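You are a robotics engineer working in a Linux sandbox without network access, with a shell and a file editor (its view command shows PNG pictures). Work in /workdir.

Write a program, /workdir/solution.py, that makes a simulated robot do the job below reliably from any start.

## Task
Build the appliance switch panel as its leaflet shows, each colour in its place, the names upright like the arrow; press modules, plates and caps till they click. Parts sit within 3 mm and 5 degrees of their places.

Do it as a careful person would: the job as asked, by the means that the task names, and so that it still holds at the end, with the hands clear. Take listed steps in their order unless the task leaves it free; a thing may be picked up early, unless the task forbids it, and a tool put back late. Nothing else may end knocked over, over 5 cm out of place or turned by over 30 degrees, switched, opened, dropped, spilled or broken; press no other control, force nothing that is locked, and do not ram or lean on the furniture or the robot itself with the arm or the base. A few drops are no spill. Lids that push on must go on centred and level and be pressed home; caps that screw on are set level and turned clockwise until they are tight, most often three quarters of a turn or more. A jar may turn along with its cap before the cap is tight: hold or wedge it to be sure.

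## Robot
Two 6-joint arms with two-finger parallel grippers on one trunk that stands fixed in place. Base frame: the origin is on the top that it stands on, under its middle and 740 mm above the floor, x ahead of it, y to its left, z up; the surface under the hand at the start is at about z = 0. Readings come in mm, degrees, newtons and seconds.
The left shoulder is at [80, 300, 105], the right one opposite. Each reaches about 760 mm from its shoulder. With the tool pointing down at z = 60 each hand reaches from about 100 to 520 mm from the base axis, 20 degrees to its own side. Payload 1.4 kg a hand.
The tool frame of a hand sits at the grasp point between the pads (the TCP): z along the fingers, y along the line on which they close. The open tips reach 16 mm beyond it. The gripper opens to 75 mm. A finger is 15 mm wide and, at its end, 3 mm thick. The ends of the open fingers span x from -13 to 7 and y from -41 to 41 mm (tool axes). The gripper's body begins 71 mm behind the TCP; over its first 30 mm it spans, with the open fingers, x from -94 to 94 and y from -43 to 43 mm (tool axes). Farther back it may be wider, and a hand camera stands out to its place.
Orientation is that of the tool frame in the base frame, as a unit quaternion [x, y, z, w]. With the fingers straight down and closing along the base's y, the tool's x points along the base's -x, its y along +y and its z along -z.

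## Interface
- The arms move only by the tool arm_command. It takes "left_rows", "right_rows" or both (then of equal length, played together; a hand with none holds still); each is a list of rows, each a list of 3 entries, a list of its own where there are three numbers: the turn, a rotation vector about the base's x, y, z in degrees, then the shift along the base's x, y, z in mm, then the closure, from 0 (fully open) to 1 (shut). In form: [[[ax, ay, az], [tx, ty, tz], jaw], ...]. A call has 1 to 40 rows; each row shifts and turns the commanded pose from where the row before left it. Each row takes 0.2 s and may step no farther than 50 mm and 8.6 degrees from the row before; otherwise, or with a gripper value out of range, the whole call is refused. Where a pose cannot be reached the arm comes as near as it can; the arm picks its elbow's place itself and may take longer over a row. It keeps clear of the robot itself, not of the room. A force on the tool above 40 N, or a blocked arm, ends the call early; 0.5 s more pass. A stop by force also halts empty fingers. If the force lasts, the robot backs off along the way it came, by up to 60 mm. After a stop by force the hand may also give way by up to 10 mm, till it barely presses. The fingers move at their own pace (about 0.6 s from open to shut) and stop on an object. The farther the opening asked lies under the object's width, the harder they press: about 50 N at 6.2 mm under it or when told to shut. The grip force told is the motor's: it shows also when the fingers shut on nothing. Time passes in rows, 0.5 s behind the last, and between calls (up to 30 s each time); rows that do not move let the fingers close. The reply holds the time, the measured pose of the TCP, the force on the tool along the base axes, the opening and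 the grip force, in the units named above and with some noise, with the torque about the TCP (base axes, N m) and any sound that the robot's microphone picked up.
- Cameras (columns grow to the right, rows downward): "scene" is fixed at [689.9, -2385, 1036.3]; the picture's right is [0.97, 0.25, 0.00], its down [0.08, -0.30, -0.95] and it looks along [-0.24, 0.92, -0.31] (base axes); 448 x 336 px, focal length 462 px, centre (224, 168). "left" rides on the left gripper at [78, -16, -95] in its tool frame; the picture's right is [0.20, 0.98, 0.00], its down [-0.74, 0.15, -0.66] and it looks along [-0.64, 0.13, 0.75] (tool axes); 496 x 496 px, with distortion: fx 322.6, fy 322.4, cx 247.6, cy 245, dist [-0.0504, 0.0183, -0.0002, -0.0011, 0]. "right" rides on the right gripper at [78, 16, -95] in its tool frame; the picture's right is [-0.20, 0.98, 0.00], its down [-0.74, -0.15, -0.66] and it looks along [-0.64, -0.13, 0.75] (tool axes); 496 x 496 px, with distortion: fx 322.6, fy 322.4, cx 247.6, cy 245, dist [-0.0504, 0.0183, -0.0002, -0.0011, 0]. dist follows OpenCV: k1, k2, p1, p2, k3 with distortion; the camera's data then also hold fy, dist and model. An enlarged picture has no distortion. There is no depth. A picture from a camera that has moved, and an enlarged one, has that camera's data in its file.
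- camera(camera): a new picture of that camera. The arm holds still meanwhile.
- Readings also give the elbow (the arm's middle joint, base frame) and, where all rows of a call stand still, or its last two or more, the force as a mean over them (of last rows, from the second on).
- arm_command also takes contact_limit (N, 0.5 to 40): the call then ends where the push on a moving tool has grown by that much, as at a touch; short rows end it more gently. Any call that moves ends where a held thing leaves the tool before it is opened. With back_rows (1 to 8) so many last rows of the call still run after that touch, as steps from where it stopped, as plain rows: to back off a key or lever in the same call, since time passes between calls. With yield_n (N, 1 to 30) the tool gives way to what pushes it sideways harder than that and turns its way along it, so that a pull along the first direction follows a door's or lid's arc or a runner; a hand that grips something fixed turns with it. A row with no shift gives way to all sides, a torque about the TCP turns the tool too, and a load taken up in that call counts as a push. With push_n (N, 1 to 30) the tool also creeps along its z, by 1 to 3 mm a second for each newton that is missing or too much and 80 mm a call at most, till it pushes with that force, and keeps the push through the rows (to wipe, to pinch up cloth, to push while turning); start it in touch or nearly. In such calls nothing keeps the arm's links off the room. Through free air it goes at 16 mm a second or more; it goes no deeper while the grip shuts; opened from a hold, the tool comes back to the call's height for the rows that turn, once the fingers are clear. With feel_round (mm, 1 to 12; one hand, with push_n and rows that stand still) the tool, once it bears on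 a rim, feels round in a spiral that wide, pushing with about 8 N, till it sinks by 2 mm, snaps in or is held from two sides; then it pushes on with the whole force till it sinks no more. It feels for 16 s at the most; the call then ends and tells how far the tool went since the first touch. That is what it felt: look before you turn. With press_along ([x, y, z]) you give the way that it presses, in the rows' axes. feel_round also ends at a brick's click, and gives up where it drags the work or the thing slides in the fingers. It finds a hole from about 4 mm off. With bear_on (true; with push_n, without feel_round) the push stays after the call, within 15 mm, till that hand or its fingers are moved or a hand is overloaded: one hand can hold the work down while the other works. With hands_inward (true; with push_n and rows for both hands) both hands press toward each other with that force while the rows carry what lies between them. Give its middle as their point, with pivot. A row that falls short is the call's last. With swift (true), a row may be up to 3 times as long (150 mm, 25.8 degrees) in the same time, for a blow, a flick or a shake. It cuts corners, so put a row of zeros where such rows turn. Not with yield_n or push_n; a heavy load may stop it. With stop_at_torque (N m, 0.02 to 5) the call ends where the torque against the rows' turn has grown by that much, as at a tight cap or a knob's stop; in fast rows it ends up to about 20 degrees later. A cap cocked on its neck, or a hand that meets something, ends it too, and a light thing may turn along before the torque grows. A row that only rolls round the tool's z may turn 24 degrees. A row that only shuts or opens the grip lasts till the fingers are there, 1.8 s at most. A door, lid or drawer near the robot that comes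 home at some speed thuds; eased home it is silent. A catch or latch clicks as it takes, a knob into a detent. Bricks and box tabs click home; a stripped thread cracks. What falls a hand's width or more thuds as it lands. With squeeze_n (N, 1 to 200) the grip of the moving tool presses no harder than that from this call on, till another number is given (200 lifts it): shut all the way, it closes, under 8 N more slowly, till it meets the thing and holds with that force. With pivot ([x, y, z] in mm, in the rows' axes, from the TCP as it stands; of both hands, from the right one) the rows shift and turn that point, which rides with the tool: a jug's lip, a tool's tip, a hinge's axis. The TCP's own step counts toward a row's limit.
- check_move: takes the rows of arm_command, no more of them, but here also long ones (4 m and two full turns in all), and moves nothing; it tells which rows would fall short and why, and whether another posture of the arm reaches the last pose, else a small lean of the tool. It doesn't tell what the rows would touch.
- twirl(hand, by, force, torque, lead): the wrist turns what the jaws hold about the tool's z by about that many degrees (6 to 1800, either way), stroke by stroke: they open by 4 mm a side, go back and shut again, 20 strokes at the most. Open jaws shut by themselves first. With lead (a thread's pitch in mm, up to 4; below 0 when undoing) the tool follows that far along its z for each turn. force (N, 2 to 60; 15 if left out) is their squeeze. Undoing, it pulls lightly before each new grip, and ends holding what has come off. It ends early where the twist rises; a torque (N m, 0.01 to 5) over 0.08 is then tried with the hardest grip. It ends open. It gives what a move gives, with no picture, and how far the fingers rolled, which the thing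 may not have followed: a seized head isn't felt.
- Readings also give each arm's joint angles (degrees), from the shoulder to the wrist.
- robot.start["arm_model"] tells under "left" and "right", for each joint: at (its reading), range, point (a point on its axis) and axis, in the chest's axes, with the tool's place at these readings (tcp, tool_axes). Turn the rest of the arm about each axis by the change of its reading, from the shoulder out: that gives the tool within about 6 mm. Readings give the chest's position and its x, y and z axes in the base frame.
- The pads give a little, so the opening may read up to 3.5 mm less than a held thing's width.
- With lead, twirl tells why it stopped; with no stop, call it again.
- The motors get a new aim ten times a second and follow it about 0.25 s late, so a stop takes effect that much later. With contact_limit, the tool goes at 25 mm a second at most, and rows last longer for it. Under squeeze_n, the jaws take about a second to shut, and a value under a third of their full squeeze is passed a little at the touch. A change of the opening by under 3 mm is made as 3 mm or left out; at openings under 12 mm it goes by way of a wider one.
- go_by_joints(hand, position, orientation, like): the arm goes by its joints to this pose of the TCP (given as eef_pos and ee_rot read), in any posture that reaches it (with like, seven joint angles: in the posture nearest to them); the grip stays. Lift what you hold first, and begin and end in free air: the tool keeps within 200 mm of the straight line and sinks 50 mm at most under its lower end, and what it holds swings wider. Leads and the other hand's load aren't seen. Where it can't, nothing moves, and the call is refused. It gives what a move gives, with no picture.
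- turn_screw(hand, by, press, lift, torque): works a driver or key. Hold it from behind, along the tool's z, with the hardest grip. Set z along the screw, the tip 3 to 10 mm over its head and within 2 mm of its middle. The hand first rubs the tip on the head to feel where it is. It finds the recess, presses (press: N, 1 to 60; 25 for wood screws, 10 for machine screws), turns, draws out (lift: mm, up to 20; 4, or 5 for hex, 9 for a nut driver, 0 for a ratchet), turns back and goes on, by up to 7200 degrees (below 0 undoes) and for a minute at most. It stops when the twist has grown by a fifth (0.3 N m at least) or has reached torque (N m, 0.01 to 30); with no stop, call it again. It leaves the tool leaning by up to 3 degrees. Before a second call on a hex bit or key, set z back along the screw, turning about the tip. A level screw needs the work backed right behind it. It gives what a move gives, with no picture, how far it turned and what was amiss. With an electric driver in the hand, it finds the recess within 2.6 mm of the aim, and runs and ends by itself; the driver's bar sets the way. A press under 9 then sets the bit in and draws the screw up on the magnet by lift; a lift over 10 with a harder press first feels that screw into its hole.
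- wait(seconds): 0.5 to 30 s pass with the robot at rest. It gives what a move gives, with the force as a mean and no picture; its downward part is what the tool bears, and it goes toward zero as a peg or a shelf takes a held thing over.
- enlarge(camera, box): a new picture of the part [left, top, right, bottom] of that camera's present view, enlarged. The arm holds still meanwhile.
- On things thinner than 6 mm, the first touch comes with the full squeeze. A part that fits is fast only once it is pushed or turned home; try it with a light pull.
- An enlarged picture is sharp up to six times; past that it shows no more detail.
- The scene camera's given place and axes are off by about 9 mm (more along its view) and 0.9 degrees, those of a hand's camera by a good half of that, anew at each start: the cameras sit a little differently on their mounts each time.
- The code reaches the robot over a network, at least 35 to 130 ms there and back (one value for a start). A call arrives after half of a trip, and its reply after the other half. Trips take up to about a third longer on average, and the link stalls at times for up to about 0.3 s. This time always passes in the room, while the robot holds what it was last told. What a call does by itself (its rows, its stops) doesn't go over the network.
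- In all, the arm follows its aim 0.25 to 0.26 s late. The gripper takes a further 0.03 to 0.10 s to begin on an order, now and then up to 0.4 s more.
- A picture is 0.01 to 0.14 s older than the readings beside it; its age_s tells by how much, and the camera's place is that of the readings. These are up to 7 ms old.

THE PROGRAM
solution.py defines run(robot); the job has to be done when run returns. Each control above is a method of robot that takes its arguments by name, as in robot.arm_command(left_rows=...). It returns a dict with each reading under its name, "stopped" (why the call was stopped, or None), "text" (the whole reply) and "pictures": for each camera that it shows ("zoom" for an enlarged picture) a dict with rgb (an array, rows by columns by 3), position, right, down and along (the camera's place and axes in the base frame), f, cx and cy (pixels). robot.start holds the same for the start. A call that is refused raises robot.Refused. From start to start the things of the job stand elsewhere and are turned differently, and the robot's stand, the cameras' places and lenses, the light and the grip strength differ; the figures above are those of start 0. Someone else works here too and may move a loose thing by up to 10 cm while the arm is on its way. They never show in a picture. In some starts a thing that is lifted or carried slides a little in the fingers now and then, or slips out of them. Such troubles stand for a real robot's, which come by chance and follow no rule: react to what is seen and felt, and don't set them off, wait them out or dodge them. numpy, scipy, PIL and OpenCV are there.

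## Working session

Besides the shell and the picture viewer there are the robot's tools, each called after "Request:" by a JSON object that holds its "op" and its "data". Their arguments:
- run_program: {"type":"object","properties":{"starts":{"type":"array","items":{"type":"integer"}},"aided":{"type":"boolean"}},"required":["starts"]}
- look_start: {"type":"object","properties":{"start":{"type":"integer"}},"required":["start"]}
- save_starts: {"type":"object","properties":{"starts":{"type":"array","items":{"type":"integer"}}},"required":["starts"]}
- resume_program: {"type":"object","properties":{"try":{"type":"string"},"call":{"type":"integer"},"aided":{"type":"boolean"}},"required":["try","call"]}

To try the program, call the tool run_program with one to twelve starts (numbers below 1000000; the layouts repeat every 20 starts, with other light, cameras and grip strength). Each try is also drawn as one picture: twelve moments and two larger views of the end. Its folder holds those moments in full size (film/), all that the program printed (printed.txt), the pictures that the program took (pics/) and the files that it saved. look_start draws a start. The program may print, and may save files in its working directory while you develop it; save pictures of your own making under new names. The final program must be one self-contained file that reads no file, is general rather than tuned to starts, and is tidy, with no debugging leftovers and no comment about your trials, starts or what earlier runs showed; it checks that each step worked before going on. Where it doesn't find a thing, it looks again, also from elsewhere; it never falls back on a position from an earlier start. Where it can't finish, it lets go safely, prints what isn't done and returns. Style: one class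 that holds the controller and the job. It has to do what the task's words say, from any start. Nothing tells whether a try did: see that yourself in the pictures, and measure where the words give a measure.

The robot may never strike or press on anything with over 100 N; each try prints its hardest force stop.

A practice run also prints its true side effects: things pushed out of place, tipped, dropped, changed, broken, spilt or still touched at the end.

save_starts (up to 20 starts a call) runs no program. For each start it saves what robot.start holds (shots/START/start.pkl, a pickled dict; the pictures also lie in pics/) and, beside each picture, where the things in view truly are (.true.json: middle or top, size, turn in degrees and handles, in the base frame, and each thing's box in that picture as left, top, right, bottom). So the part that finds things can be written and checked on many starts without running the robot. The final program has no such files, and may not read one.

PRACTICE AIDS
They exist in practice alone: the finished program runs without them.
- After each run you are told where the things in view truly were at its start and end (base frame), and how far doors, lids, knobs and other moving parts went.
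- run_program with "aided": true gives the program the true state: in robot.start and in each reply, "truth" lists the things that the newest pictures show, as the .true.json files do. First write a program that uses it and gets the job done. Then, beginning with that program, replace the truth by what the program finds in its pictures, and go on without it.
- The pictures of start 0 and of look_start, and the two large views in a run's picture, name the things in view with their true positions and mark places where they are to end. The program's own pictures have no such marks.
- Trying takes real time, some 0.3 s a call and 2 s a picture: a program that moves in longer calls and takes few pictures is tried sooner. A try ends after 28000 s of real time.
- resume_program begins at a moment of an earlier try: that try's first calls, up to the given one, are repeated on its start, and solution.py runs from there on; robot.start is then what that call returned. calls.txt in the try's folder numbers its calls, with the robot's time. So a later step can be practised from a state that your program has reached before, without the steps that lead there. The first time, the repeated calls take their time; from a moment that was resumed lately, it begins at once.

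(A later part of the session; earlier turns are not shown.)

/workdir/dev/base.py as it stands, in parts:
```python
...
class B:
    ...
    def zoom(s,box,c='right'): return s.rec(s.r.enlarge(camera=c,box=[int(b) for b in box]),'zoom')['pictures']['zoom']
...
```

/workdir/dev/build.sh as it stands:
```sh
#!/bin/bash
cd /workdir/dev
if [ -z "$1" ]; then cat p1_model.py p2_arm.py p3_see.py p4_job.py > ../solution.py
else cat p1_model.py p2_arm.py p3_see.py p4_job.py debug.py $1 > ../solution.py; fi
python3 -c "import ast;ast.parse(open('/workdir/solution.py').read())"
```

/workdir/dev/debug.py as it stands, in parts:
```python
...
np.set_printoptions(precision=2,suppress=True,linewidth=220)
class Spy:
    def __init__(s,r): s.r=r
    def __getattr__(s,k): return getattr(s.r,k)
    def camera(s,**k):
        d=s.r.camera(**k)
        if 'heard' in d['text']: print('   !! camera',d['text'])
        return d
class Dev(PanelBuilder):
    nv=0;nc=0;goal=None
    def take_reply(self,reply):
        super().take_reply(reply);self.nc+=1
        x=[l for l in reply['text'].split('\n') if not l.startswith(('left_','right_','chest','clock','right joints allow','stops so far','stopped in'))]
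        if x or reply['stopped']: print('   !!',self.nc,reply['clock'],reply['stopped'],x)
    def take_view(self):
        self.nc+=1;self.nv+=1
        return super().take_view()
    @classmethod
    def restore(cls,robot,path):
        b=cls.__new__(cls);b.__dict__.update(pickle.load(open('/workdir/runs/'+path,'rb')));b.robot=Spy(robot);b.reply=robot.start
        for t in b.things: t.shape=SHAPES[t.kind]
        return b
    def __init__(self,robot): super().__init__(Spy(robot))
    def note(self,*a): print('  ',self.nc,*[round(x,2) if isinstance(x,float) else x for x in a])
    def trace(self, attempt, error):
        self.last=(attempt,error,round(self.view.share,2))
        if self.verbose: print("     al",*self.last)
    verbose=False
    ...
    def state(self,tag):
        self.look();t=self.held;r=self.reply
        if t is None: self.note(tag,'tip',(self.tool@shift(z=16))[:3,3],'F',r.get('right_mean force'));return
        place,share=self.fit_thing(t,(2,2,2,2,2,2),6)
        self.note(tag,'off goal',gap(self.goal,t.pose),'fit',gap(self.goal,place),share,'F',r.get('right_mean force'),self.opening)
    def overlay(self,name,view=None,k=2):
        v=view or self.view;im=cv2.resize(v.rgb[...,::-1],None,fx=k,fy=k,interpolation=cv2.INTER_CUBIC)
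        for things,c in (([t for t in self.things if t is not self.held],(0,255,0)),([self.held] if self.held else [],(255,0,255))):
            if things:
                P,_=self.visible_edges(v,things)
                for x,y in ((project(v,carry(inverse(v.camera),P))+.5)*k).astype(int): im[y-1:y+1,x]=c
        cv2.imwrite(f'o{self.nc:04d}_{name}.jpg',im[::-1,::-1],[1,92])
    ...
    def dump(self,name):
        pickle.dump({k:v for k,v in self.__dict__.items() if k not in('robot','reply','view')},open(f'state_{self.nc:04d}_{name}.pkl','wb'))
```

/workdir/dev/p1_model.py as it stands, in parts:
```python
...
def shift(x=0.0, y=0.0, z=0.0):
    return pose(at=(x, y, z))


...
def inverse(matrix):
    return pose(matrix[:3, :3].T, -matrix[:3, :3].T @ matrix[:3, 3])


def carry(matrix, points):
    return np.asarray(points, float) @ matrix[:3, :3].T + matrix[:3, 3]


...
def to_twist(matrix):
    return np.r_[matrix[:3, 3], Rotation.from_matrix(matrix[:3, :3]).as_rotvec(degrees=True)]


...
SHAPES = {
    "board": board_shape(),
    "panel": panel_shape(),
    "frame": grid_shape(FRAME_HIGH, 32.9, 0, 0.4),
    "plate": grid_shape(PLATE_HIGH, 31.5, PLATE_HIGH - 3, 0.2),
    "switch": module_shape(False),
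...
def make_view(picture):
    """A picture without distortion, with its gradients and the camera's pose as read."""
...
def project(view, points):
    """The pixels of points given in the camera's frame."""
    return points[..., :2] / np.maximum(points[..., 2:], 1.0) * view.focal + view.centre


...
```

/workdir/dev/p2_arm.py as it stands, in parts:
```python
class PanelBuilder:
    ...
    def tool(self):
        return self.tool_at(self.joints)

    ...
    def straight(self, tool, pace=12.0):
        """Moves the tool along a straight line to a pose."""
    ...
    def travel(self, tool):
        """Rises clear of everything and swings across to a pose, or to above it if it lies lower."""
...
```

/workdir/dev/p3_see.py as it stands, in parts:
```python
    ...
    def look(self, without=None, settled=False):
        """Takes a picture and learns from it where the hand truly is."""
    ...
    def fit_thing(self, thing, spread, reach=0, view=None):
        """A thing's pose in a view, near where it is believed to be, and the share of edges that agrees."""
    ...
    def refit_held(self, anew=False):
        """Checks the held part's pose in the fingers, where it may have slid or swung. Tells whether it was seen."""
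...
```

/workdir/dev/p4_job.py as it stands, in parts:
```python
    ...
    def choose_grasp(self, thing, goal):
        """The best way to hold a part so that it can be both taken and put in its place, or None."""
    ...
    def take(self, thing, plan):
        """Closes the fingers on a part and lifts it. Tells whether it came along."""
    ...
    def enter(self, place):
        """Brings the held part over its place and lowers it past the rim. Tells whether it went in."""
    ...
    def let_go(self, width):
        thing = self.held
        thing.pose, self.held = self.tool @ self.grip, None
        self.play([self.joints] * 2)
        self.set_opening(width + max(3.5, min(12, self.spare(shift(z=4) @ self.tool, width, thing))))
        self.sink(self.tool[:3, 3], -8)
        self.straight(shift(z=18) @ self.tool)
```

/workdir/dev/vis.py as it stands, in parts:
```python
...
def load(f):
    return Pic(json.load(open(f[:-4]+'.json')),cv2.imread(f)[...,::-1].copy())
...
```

View /workdir/runs/015_start14/film.png

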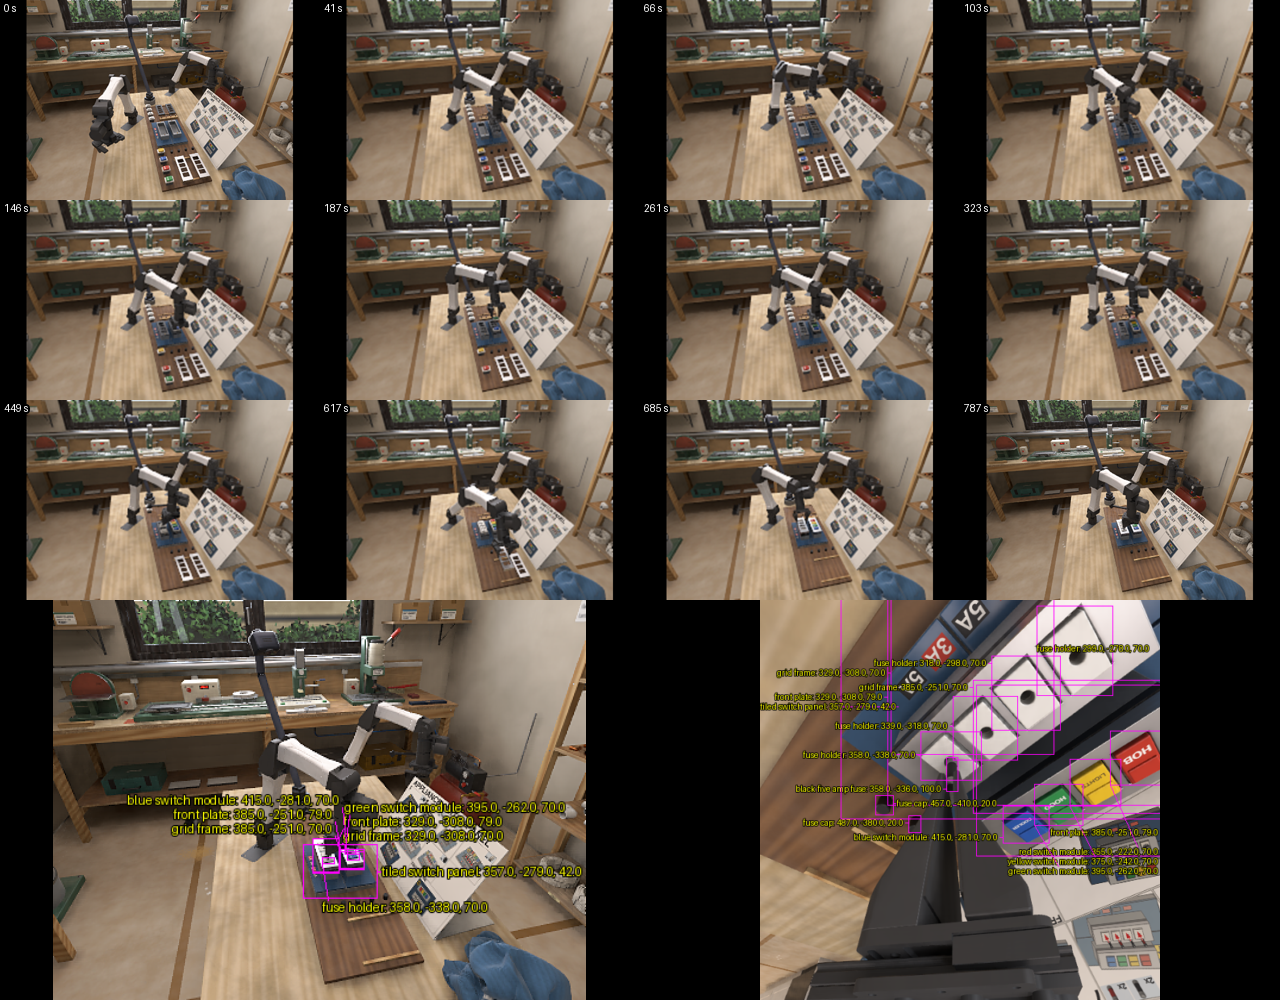

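```bash
cd /workdir && python3 - <<'E'
import json,glob
for f in sorted(glob.glob('shots/0/pics/*.true.json')):
    print(f)
    d=json.load(open(f))
    L=d if isinstance(d,list) else d.get('things',d)
    seen=set()
    for t in L:
        if t['name'] in seen: continue
        seen.add(t['name']); print('  ',t)
E
ls runs/012_start21 runs/012_start21/pics runs/005_start5/pics runs/004_start14/pics | head -150
```

```text
shots/0/pics/000_left.true.json
   {'name': 'grid frame', 'centre': [219.0, -14.0, 24.0], 'size': [146.0, 52.0, 7.0], 'yaw': -45.0, 'tilt': 0, 'foot_top_z': [20.0, 27.0]}
   {'name': 'front plate', 'centre': [622.0, -417.0, 26.0], 'size': [146.0, 52.0, 12.0], 'yaw': -45.0, 'tilt': 0, 'foot_top_z': [20.0, 33.0]}
   {'name': 'red switch module', 'centre': [495.0, -537.0, 31.0], 'size': [26.0, 42.0, 38.0], 'yaw': -45.0, 'tilt': 0, 'foot_top_z': [12.0, 50.0]}
   {'name': 'fuse holder', 'centre': [184.0, -226.0, 31.0], 'size': [26.0, 42.0, 38.0], 'yaw': -45.0, 'tilt': 0, 'foot_top_z': [12.0, 50.0]}
   {'name': 'yellow switch module', 'centre': [410.0, -453.0, 31.0], 'size': [26.0, 42.0, 38.0], 'yaw': -45.0, 'tilt': 0, 'foot_top_z': [12.0, 50.0]}
   {'name': 'green switch module', 'centre': [537.0, -580.0, 31.0], 'size': [26.0, 42.0, 38.0], 'yaw': -45.0, 'tilt': 0, 'foot_top_z': [12.0, 50.0]}
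   {'name': 'blue switch module', 'centre': [453.0, -495.0, 31.0], 'size': [26.0, 42.0, 38.0], 'yaw': -45.0, 'tilt': 0, 'foot_top_z': [12.0, 50.0]}
   {'name': 'tiled switch panel', 'centre': [357.0, -279.0, 42.0], 'size': [230.0, 190.0, 60.0], 'yaw': -45.0, 'tilt': 0, 'foot_top_z': [12.0, 72.0]}
   {'name': 'switch panel leaflet', 'centre': [536.0, -90.0, 133.0], 'size': [420.0, 193.0, 265.0], 'yaw': -48.0, 'tilt': 0, 'foot_top_z': [0.0, 265.0], 'box': [-10, 172, 7, 200]}
   {'name': 'switch kit board', 'centre': [357.0, -279.0, 13.0], 'size': [740.0, 250.0, 26.0], 'yaw': -45.0, 'tilt': 0, 'foot_top_z': [0.0, 26.0]}
shots/0/pics/000_right.true.json
   {'name': 'grid frame', 'centre': [219.0, -14.0, 24.0], 'size': [146.0, 52.0, 7.0], 'yaw': -45.0, 'tilt': 0, 'foot_top_z': [20.0, 27.0]}
   {'name': 'front plate', 'centre': [622.0, -417.0, 26.0], 'size': [146.0, 52.0, 12.0], 'yaw': -45.0, 'tilt': 0, 'foot_top_z': [20.0, 33.0], 'box': [476, 388, 503, 421]}
   {'name': 'red switch module', 'centre': [495.0, -537.0, 31.0], 'size': [26.0, 42.0, 38.0], 'yaw': -45.0, 'tilt': 0, 'foot_top_z': [12.0, 50.0], 'box': [361, 362, 380, 401]}
   {'name': 'fuse holder', 'centre': [184.0, -226.0, 31.0], 'size': [26.0, 42.0, 38.0], 'yaw': -45.0, 'tilt': 0, 'foot_top_z': [12.0, 50.0]}
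   {'name': 'yellow switch module', 'centre': [410.0, -453.0, 31.0], 'size': [26.0, 42.0, 38.0], 'yaw': -45.0, 'tilt': 0, 'foot_top_z': [12.0, 50.0]}
   {'name': 'green switch module', 'centre': [537.0, -580.0, 31.0], 'size': [26.0, 42.0, 38.0], 'yaw': -45.0, 'tilt': 0, 'foot_top_z': [12.0, 50.0], 'box': [326, 379, 365, 417]}
   {'name': 'blue switch module', 'centre': [453.0, -495.0, 31.0], 'size': [26.0, 42.0, 38.0], 'yaw': -45.0, 'tilt': 0, 'foot_top_z': [12.0, 50.0]}
   {'name': 'tiled switch panel', 'centre': [357.0, -279.0, 42.0], 'size': [230.0, 190.0, 60.0], 'yaw': -45.0, 'tilt': 0, 'foot_top_z': [12.0, 72.0]}
   {'name': 'switch panel leaflet', 'centre': [536.0, -90.0, 133.0], 'size': [420.0, 193.0, 265.0], 'yaw': -48.0, 'tilt': 0, 'foot_top_z': [0.0, 265.0]}
   {'name': 'switch kit board', 'centre': [357.0, -279.0, 13.0], 'size': [740.0, 250.0, 26.0], 'yaw': -45.0, 'tilt': 0, 'foot_top_z': [0.0, 26.0], 'box': [303, 260, 504, 407]}
shots/0/pics/000_scene.true.json
   {'name': 'grid frame', 'centre': [219.0, -14.0, 24.0], 'size': [146.0, 52.0, 7.0], 'yaw': -45.0, 'tilt': 0, 'foot_top_z': [20.0, 27.0], 'box': [237, 201, 259, 213]}
   {'name': 'front plate', 'centre': [622.0, -417.0, 26.0], 'size': [146.0, 52.0, 12.0], 'yaw': -45.0, 'tilt': 0, 'foot_top_z': [20.0, 33.0], 'box': [301, 240, 331, 259]}
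   {'name': 'red switch module', 'centre': [495.0, -537.0, 31.0], 'size': [26.0, 42.0, 38.0], 'yaw': -45.0, 'tilt': 0, 'foot_top_z': [12.0, 50.0], 'box': [279, 251, 290, 262]}
   {'name': 'fuse holder', 'centre': [184.0, -226.0, 31.0], 'size': [26.0, 42.0, 38.0], 'yaw': -45.0, 'tilt': 0, 'foot_top_z': [12.0, 50.0], 'box': [230, 215, 238, 224]}
   {'name': 'yellow switch module', 'centre': [410.0, -453.0, 31.0], 'size': [26.0, 42.0, 38.0], 'yaw': -45.0, 'tilt': 0, 'foot_top_z': [12.0, 50.0], 'box': [264, 240, 274, 251]}
   {'name': 'green switch module', 'centre': [537.0, -580.0, 31.0], 'size': [26.0, 42.0, 38.0], 'yaw': -45.0, 'tilt': 0, 'foot_top_z': [12.0, 50.0], 'box': [288, 257, 299, 269]}
   {'name': 'blue switch module', 'centre': [453.0, -495.0, 31.0], 'size': [26.0, 42.0, 38.0], 'yaw': -45.0, 'tilt': 0, 'foot_top_z': [12.0, 50.0], 'box': [271, 246, 282, 256]}
   {'name': 'tiled switch panel', 'centre': [357.0, -279.0, 42.0], 'size': [230.0, 190.0, 60.0], 'yaw': -45.0, 'tilt': 0, 'foot_top_z': [12.0, 72.0], 'box': [236, 214, 293, 246]}
   {'name': 'switch panel leaflet', 'centre': [536.0, -90.0, 133.0], 'size': [420.0, 193.0, 265.0], 'yaw': -48.0, 'tilt': 0, 'foot_top_z': [0.0, 265.0], 'box': [267, 164, 344, 243]}
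   {'name': 'switch kit board', 'centre': [357.0, -279.0, 13.0], 'size': [740.0, 250.0, 26.0], 'yaw': -45.0, 'tilt': 0, 'foot_top_z': [0.0, 26.0], 'box': [230, 204, 334, 275]}
runs/004_start14/pics:
000_left.json
000_left.png
000_right.json
000_right.png
000_scene.json
000_scene.png
005_right.json
005_right.png
007_right.json
007_right.png
008_zoom.json
008_zoom.png
009_zoom.json
009_zoom.png
010_zoom.json
010_zoom.png
013_right.json
013_right.png
014_zoom.json
014_zoom.png
016_right.json
016_right.png
018_right.json
018_right.png
021_right.json
021_right.png
023_right.json
023_right.png
025_right.json
025_right.png
028_right.json
028_right.png
030_right.json
030_right.png
033_right.json
033_right.png
035_right.json
035_right.png

runs/005_start5/pics:
000_left.json
000_left.png
000_right.json
000_right.png
000_scene.json
000_scene.png
003_right.json
003_right.png
004_zoom.json
004_zoom.png
007_right.json
007_right.png
008_zoom.json
008_zoom.png
010_right.json
010_right.png
011_zoom.json
011_zoom.png
014_right.json
014_right.png
015_zoom.json
015_zoom.png
017_right.json
017_right.png
018_zoom.json
018_zoom.png
020_right.json
020_right.png
021_zoom.json
021_zoom.png
024_right.json
024_right.png
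025_zoom.json
025_zoom.png
027_right.json
027_right.png
028_zoom.json
028_zoom.png
030_right.json
030_right.png
031_zoom.json
031_zoom.png
034_right.json
034_right.png
036_right.json
036_right.png
037_zoom.json
037_zoom.png
039_right.json
039_right.png
042_right.json
042_right.png
043_zoom.json
043_zoom.png
045_right.json
045_right.png
046_zoom.json
046_zoom.png
049_right.json
049_right.png
050_zoom.json
050_zoom.png
052_right.json
052_right.png
053_zoom.json
053_zoom.png
056_right.json
056_right.png
057_zoom.json
057_zoom.png
059_right.json
059_right.png
062_right.json
062_right.png
064_right.json
064_right.png
067_right.json
067_right.png
068_zoom.json
068_zoom.png
070_right.json
070_right.png
072_right.json
072_right.png
075_right.json
075_right.png
077_right.json
077_right.png
079_right.json
079_right.png
082_right.json
082_right.png
084_right.json
084_right.png
086_right.json
086_right.png
087_zoom.json
087_zoom.png

runs/012_start21:
calls.txt
film
film.png
o0002_s.jpg
o0004_s.jpg
o0006_s.jpg
o0008_s.jpg
o0010_s.jpg
o0012_s.jpg
```

```bash
cd /workdir && python3 - <<'E'
import cv2,glob,numpy as np
fs=sorted(glob.glob('runs/00[3-5]*/pics/*zoom.png'))
ims=[]
for f in fs:
    im=cv2.imread(f); im=cv2.resize(im,(200,200),interpolation=cv2.INTER_AREA)[::-1,::-1].copy()
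    cv2.putText(im,f.split('/')[1][:3]+'/'+f.split('/')[-1][:3],(3,14),0,.5,(0,255,255),1);ims.append(im)
while len(ims)%7: ims.append(ims[0]*0)
cv2.imwrite('/tmp/m.png',np.vstack([np.hstack(ims[i:i+7]) for i in range(0,len(ims),7)]));print(len(fs))
E
```

```text
28
```

View /tmp/m.png

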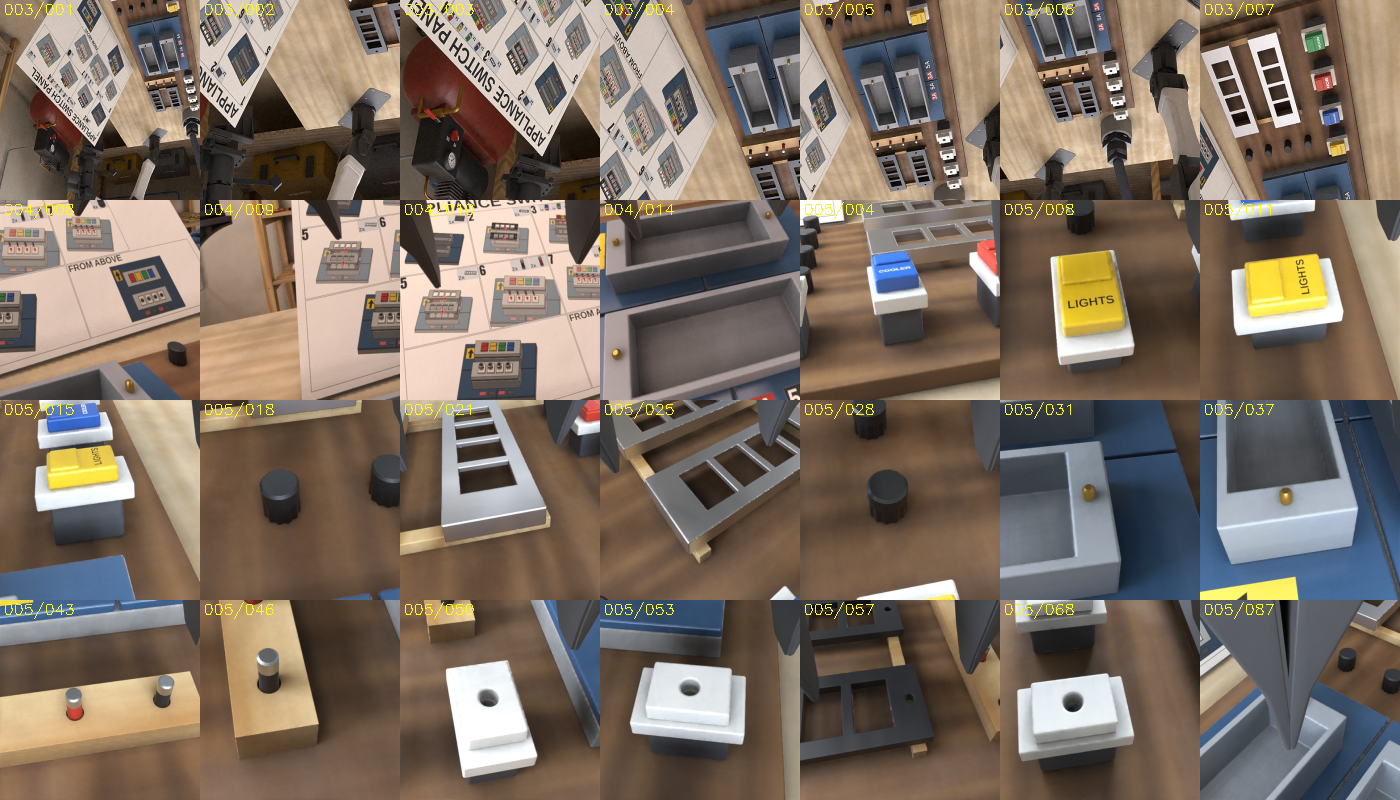

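```bash
cd /workdir && python3 - <<'E'
import cv2,glob,numpy as np
ims=[cv2.imread(f'runs/004_start14/pics/{n}_zoom.png')[::-1,::-1] for n in ('008','010')]
print(ims[0].shape)
cv2.imwrite('/tmp/m.png',np.hstack([cv2.resize(i,(900,900),interpolation=cv2.INTER_CUBIC) for i in ims]))
E
cat runs/004_start14/pics/008_zoom.json; cat runs/004_start14/pics/007_right.json
```

```text
(496, 496, 3)
{"position": [287.9, -329.0, 202.7], "right": [-0.5845, 0.7991, 0.1407], "down": [0.1683, -0.0503, 0.9845], "along": [0.7938, 0.5991, -0.1051], "f": 624.0, "cx": 494.3, "cy": 489.9, "age_s": 0.033}{"position": [287.8, -329.0, 202.7], "right": [-0.5847, 0.799, 0.1405], "down": [0.1683, -0.05, 0.9845], "along": [0.7937, 0.5992, -0.1052], "f": 322.6, "cx": 247.6, "cy": 245.0, "fy": 322.4, "dist": [-0.0504, 0.0183, -0.0002, -0.0011, 0], "model": "radial", "age_s": 0.023}
```

View /tmp/m.png

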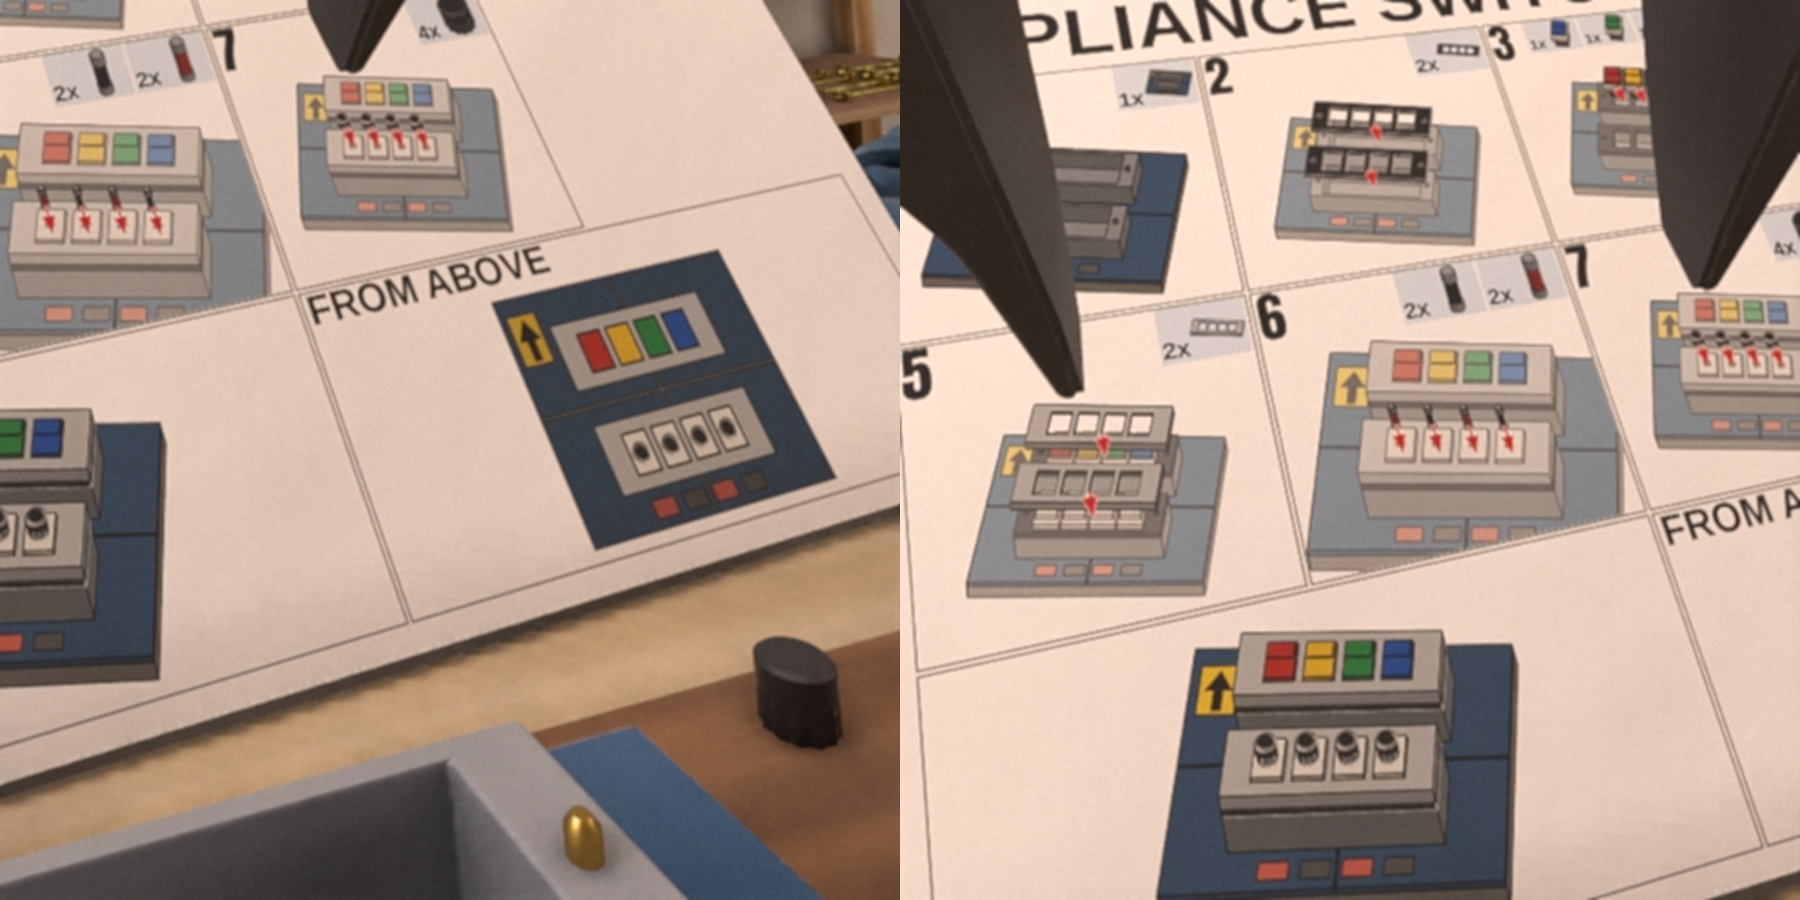

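```bash
cd /workdir && cat >> dev/debug.py <<'E'
    def zoom(self,point,half,name):
        cam=self.tool@self.mount;c=project(self.view,carry(inverse(cam),point))
        box=[int(c[0]-half),int(c[1]-half),int(c[0]+half),int(c[1]+half)]
        self.nc+=1;v=make_view(self.robot.enlarge(camera='right',box=box)['pictures']['zoom']);v.camera=cam
        self.overlay(name,v);cv2.imwrite(f'z{self.nc:04d}_{name}.png',v.rgb[::-1,::-1,::-1]);
        pickle.dump(dict(rgb=v.rgb,focal=v.focal,centre=v.centre,read=v.read,camera=cam,mount=self.mount,grip=self.grip,opening=self.opening),open(f'v{self.nc:04d}_{name}.pkl','wb'))
        return v
E
cat > dev/t5.py <<'E'
def run(robot):
    b=Dev.restore(robot,'015_start14/state_0615_placed.pkl');b.look()
    t=[t for t in b.things if t.kind=='fuse' and t.colour=='black'][0];b.goal=shift(42,-40,72)
    plan=b.choose_grasp(t,b.goal);b.take(t,plan)
    print('grip',to_twist(b.grip))
    v=b.zoom(carry(t.pose,(0,0,12)),45,'air');p,s=b.fit_thing(t,(2,2,.1,3,3,3),0,v);print('zoomfit',to_twist(inverse(b.tool)@p),s)
    b.refit_held(True);print('grip',to_twist(b.grip))
    b.travel(plan.place@inverse(b.grip));b.look();b.refit_held(True);print('grip',to_twist(b.grip))
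    ok=b.enter(plan.place);print('entered',ok)
    v=b.zoom(carry(t.pose,(0,0,8)),45,'sunk')
    if ok:
        for k in range(8):
            b.straight(shift(z=-2)@b.tool,2.0);b.state('down')
        v=b.zoom(carry(t.pose,(0,0,18)),45,'down')
        b.let_go(6.2);b.look(t);v=b.zoom((42,-40,92),45,'free')
        print(b.fit_thing(t,(.3,.3,5,1,1,1),10,v))
        t.placed=True;b.dump('placed')
E
dev/build.sh t5.py
```

```text
(no output)
```

Request:
{"op": "resume_program", "data": {"try": "015_start14", "call": 613}}

```text
start 14: the program crashed; ended at 733 s after 32 calls; force stops 0; side effects: wg plate0 is still touched; picture: runs/016_start14/film.png
truly, at the start (base frame, mm): grid frame middle [219.0, -14.0, 24.0], turned -45.0 degrees; grid frame middle [158.0, -75.0, 24.0], turned -45.0 degrees; front plate middle [622.0, -417.0, 26.0], turned -45.0 degrees; front plate middle [561.0, -478.0, 26.0], turned -45.0 degrees; red switch module middle [495.0, -537.0, 31.0], turned -45.0 degrees; fuse holder middle [184.0, -226.0, 31.0], turned -45.0 degrees; yellow switch module middle [410.0, -453.0, 31.0], turned -45.0 degrees; fuse holder middle [141.0, -184.0, 31.0], turned -45.0 degrees; green switch module middle [537.0, -580.0, 31.0], turned -45.0 degrees; fuse holder middle [99.0, -141.0, 31.0], turned -45.0 degrees; blue switch module middle [453.0, -495.0, 31.0], turned -45.0 degrees; fuse holder middle [57.0, -99.0, 31.0], turned -45.0 degrees; tiled switch panel middle [357.0, -279.0, 42.0], turned -45.0 degrees; switch kit board middle [357.0, -279.0, 13.0], turned -45.0 degrees
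truly, at the end (base frame, mm): grid frame middle [329.0, -308.0, 70.0], turned -45.0 degrees; grid frame middle [385.0, -251.0, 70.0], turned -45.0 degrees; black five amp fuse middle [234.0, -169.0, 28.0], turned -45.0 degrees; front plate middle [237.0, -168.0, 42.0], turned 14.0 degrees; front plate middle [385.0, -251.0, 79.0], turned -45.0 degrees; red switch module middle [355.0, -221.0, 70.0], turned -46.0 degrees; fuse holder middle [358.0, -338.0, 70.0], turned -45.0 degrees; yellow switch module middle [375.0, -241.0, 70.0], turned -45.0 degrees; fuse holder middle [339.0, -317.0, 70.0], turned -45.0 degrees; green switch module middle [395.0, -261.0, 70.0], turned -45.0 degrees; fuse holder middle [319.0, -298.0, 70.0], turned -45.0 degrees; blue switch module middle [415.0, -281.0, 70.0], turned -45.0 degrees; fuse holder middle [299.0, -278.0, 70.0], turned -45.0 degrees; tiled switch panel middle [357.0, -279.0, 42.0], turned -45.0 degrees; switch kit board middle [357.0, -279.0, 13.0], turned -45.0 degrees; switch panel leaflet middle [614.0, -167.0, 133.0], turned -42.0 degrees
      align False 12 [-0.86 -0.98 10.45 -1.41  0.54  0.15] 0.6
grip [   4.3    -0.21   20.47    0.25 -144.34   -1.38]
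zoomfit [   3.83    0.15   41.78   87.18 -151.47   -4.86] 0.8454505978993471
Traceback (most recent call last):
  File "solution.py", line 1072, in run
    b.refit_held(True);print('grip',to_twist(b.grip))
    ~~~~~~~~~~~~^^^^^^
  File "solution.py", line 835, in refit_held
    place, share = self.fit_thing(thing, loose)
                   ~~~~~~~~~~~~~~^^^^^^^^^^^^^^
  File "solution.py", line 815, in fit_thing
    points, ways = self.visible_edges(view, [thing])
                   ~~~~~~~~~~~~~~~~~~^^^^^^^^^^^^^^^
  File "solution.py", line 757, in visible_edges
    sharp, drawn, ways = edge_points(thing.shape, carry(inverse(thing.pose), eye))
                                     ^^^^^^^^^^^
AttributeError: 'NoneType' object has no attribute 'shape'
```

```bash
cd /workdir && sed -n '622,640p' runs/015_start14/calls.txt; grep -c check_move runs/015_start14/calls.txt; head -3 runs/015_start14/calls.txt
```

```text
622 711.0 s camera
623 712.7 s arm_command
624 712.8 s camera
625 714.5 s arm_command
626 714.6 s camera
627 716.4 s arm_command
628 716.5 s camera
629 718.2 s arm_command
630 719.4 s arm_command
631 721.6 s arm_command
632 723.0 s arm_command
633 723.1 s camera
634 724.0 s check_move
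635 725.2 s arm_command
636 728.6 s arm_command
637 728.6 s camera
638 731.1 s arm_command
639 731.2 s camera
640 732.9 s arm_command
19
1 6.0 s arm_command
2 6.0 s camera
3 9.4 s arm_command
```

```bash
cd /workdir && python3 - <<'E'
s=open('dev/debug.py').read()
old=s[s.index('class Spy:'):s.index('    def note(')]
new='''class Spy:
    n=0;last_move=0
    def __init__(s,r): s.r=r
    def __getattr__(s,k):
        f=getattr(s.r,k)
        if k in('start','Refused'): return f
        def g(**a):
            s.n+=1;d=f(**a)
            if k=='arm_command': s.last_move=s.n
            x=[l for l in d['text'].split('\\n') if not l.startswith(('left_','right_','chest','clock','right joints allow','stops so far','stopped in'))]
            if k in('camera','enlarge','check_move'): x=[l for l in x if 'heard' in l]
            if x or d.get('stopped'): print('   !!',s.n,k,d.get('clock'),d.get('stopped'),x)
            return d
        return g
class Dev(PanelBuilder):
    goal=None
    @property
    def nc(self): return self.robot.n
    @classmethod
    def restore(cls,robot,path,call):
        b=cls.__new__(cls);d=pickle.load(open('/workdir/runs/'+path,'rb'));d.pop('nc',0);b.__dict__.update(d);b.robot=Spy(robot);b.robot.n=call;b.reply=robot.start
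        for t in b.things: t.shape=SHAPES[t.kind]
        return b
    def __init__(self,robot): super().__init__(Spy(robot))
'''
s=s.replace(old,new).replace("self.nc+=1;v=make_view","v=make_view").replace("f'state_{self.nc:04d}_{name}.pkl'","f'state_{self.robot.last_move:04d}_{name}.pkl'")
open('dev/debug.py','w').write(s)
E
sed -i "s/state_0615_placed.pkl')/state_0615_placed.pkl',632)/" dev/t5.py; dev/build.sh t5.py
```

```text
(no output)
```

Request:
{"op": "resume_program", "data": {"try": "015_start14", "call": 632}}

```text
start 14: the program ran to its end; ended at 822 s after 117 calls; force stops 0; side effects: wg fuse1 is still touched; picture: runs/017_start14/film.png
truly, at the start (base frame, mm): grid frame middle [219.0, -14.0, 24.0], turned -45.0 degrees; grid frame middle [158.0, -75.0, 24.0], turned -45.0 degrees; front plate middle [622.0, -417.0, 26.0], turned -45.0 degrees; front plate middle [561.0, -478.0, 26.0], turned -45.0 degrees; red switch module middle [495.0, -537.0, 31.0], turned -45.0 degrees; fuse holder middle [184.0, -226.0, 31.0], turned -45.0 degrees; yellow switch module middle [410.0, -453.0, 31.0], turned -45.0 degrees; fuse holder middle [141.0, -184.0, 31.0], turned -45.0 degrees; green switch module middle [537.0, -580.0, 31.0], turned -45.0 degrees; fuse holder middle [99.0, -141.0, 31.0], turned -45.0 degrees; blue switch module middle [453.0, -495.0, 31.0], turned -45.0 degrees; fuse holder middle [57.0, -99.0, 31.0], turned -45.0 degrees; tiled switch panel middle [357.0, -279.0, 42.0], turned -45.0 degrees; switch kit board middle [357.0, -279.0, 13.0], turned -45.0 degrees
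truly, at the end (base frame, mm): grid frame middle [329.0, -308.0, 70.0], turned -45.0 degrees; grid frame middle [385.0, -251.0, 70.0], turned -45.0 degrees; black five amp fuse middle [353.0, -337.0, 110.0], turned -44.0 degrees; front plate middle [329.0, -308.0, 79.0], turned -45.0 degrees; front plate middle [385.0, -251.0, 79.0], turned -45.0 degrees; red switch module middle [355.0, -222.0, 70.0], turned -45.0 degrees; fuse holder middle [358.0, -338.0, 70.0], turned -45.0 degrees; fuse cap middle [457.0, -410.0, 20.0], turned -45.0 degrees; yellow switch module middle [375.0, -242.0, 70.0], turned -45.0 degrees; fuse holder middle [339.0, -318.0, 70.0], turned -45.0 degrees; fuse cap middle [487.0, -380.0, 20.0], turned -45.0 degrees; green switch module middle [395.0, -262.0, 70.0], turned -45.0 degrees; fuse holder middle [318.0, -298.0, 70.0], turned -45.0 degrees; blue switch module middle [415.0, -281.0, 70.0], turned -45.0 degrees; fuse holder middle [299.0, -278.0, 70.0], turned -46.0 degrees; fuse cap middle [548.0, -319.0, 20.0], turned -45.0 degrees
.76
   !! 676 arm_command 765.5 None ['right hand out of reach, approached as far as the arm can: row 1 (row 1: joint 4 at its end (1 is at the shoulder); short by 5.0 mm and 3.0 degrees)']
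   !! 679 arm_command 767.6 None ['right hand out of reach, approached as far as the arm can: row 1 (row 1: joint 4 at its end (1 is at the shoulder); short by 5.0 mm and 3.0 degrees)']
   !! 682 arm_command 769.5 None ['right hand out of reach, approached as far as the arm can: row 1 (row 1: joint 4 at its end (1 is at the shoulder); short by 4.0 mm and 3.0 degrees)']
   !! 685 arm_command 771.5 None ['right hand out of reach, approached as far as the arm can: row 1 (row 1: joint 4 at its end (1 is at the shoulder); short by 4.0 mm and 2.0 degrees)']
   !! 688 arm_command 773.6 None ['right hand out of reach, approached as far as the arm can: row 1 (row 1: joint 4 at its end (1 is at the shoulder); short by 4.0 mm and 2.0 degrees)']
   !! 691 arm_command 775.6 None ['right hand out of reach, approached as far as the arm can: row 1 (row 1: joint 4 at its end (1 is at the shoulder); short by 6.0 mm and 1.0 degrees)']
   !! 694 arm_command 777.6 None ['right hand out of reach, approached as far as the arm can: row 1 (row 1: joint 4 at its end (1 is at the shoulder); short by 5.0 mm and 1.0 degrees)']
   !! 697 arm_command 779.5 None ['right hand out of reach, approached as far as the arm can: row 1 (row 1: joint 4 at its end (1 is at the shoulder); short by 5.0 mm and 0.0 degrees)']
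   !! 700 arm_command 781.5 None ['right hand out of reach, approached as far as the arm can: row 1 (row 1: joint 4 at its end (1 is at the shoulder); short by 5.0 mm and 0.0 degrees)']
   !! 703 arm_command 783.5 None ['right hand out of reach, approached as far as the arm can: row 1 (row 1: joint 4 at its end (1 is at the shoulder); short by 5.0 mm and 0.0 degrees)']
   !! 706 arm_command 785.4 None ['right hand out of reach, approached as far as the arm can: row 1 (row 1: joint 4 at its end (1 is at the shoulder); short by 6.0 mm and 0.0 degrees)']
   !! 709 arm_command 787.4 None ['right hand out of reach, approached as far as the arm can: row 1 (row 1: joint 4 at its end (1 is at the shoulder); short by 6.0 mm and 0.0 degrees)']
   !! 712 arm_command 789.4 None ['right hand out of reach, approached as far as the arm can: row 1 (row 1: joint 4 at its end (1 is at the shoulder); short by 6.0 mm and 0.0 degrees)']
      align False 30 [ 0.1   0.18 -0.82 -9.36 11.66 -0.14] 0.76
entered False
```

```bash
cd /workdir && head -22 runs/017_start14/printed.txt | cut -c1-250; ls runs/017_start14; cd runs/017_start14; python3 - <<'E'
import cv2,glob,numpy as np
fs=sorted(glob.glob('z*.png'))+sorted(glob.glob('o*air*'))+sorted(glob.glob('o*sunk*'))
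ims=[cv2.resize(cv2.imread(f),(700,700),interpolation=cv2.INTER_AREA) for f in fs]
cv2.imwrite('/tmp/m.png',np.vstack([np.hstack(ims[:2]),np.hstack(ims[2:4])]))
E
```

```text
      align True 1 [-0.07  0.29  0.3   0.09  0.12 -0.  ] 0.83
      align True 1 [ 0.15 -0.33 -0.1   0.39  0.06  0.29] 0.83
   647 closed 5.1 24.9 [ 0.26 -0.    0.   -0.02  0.02 -0.  ] 0.6
   649 held [-0.57  0.52 -0.04 -0.11 -0.24 -0.  ] 0.62 0.6 5.1
grip [ -0.1   -0.42  34.13 -89.45 155.95  -0.66]
zoomfit [ -0.42  -0.04  34.13 -89.07 155.2    0.57] 0.8187018875279631
   650 held [-0.57  0.52 -0.04 -0.11 -0.24 -0.  ] 0.62 0.6 5.1
grip [ -0.26   0.33  34.17 -89.38 155.81  -0.32]
   653 held [  5.18   4.84  -3.46  13.23 -14.78  -0.84] 0.85 0.62 5.1
grip [ -6.98  -1.58  37.84 -80.74 138.3   -6.4 ]
   655 held [-0.04 -0.01 -0.07  0.01 -0.    0.  ] 0.82 0.85 5.1
   !! 657 arm_command 752.9 None ['right hand out of reach, approached as far as the arm can: row 2 (row 2: joint 4 at its end (1 is at the shoulder); short by 1.0 mm and 6.0 degrees)']
   !! 660 arm_command 755.0 None ['right hand out of reach, approached as far as the arm can: row 1 (row 1: joint 4 at its end (1 is at the shoulder); short by 2.0 mm and 6.0 degrees)']
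   !! 663 arm_command 756.9 None ['right hand out of reach, approached as far as the arm can: row 1 (row 1: joint 4 at its end (1 is at the shoulder); short by 2.0 mm and 7.0 degrees)']
   !! 666 arm_command 758.9 None ['right hand out of reach, approached as far as the arm can: row 1 (row 1: joint 4 at its end (1 is at the shoulder); short by 2.0 mm and 7.0 degrees)']
   !! 669 arm_command 760.9 None ['right hand out of reach, approached as far as the arm can: row 1 (row 1: joint 4 at its end (1 is at the shoulder); short by 2.0 mm and 7.0 degrees)']
   !! 672 arm_command 763.0 None ['right hand out of reach, approached as far as the arm can: row 1 (row 1: joint 4 at its end (1 is at the shoulder); short by 2.0 mm and 7.0 degrees)']
      align False 6 [ -6.49  -3.96  -1.29 -10.14  11.9   -2.13] 0.76
   !! 676 arm_command 765.5 None ['right hand out of reach, approached as far as the arm can: row 1 (row 1: joint 4 at its end (1 is at the shoulder); short by 5.0 mm and 3.0 degrees)']
   !! 679 arm_command 767.6 None ['right hand out of reach, approached as far as the arm can: row 1 (row 1: joint 4 at its end (1 is at the shoulder); short by 5.0 mm and 3.0 degrees)']
   !! 682 arm_command 769.5 None ['right hand out of reach, approached as far as the arm can: row 1 (row 1: joint 4 at its end (1 is at the shoulder); short by 4.0 mm and 3.0 degrees)']
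   !! 685 arm_command 771.5 None ['right hand out of reach, approached as far as the arm can: row 1 (row 1: joint 4 at its end (1 is at the shoulder); short by 4.0 mm and 2.0 degrees)']
calls.txt
film
film.png
o0645_pregrasp.jpg
o0647_closed.jpg
o0650_air.jpg
o0749_sunk.jpg
pics
printed.txt
solution.py
v0650_air.pkl
v0749_sunk.pkl
z0650_air.png
z0749_sunk.png
```

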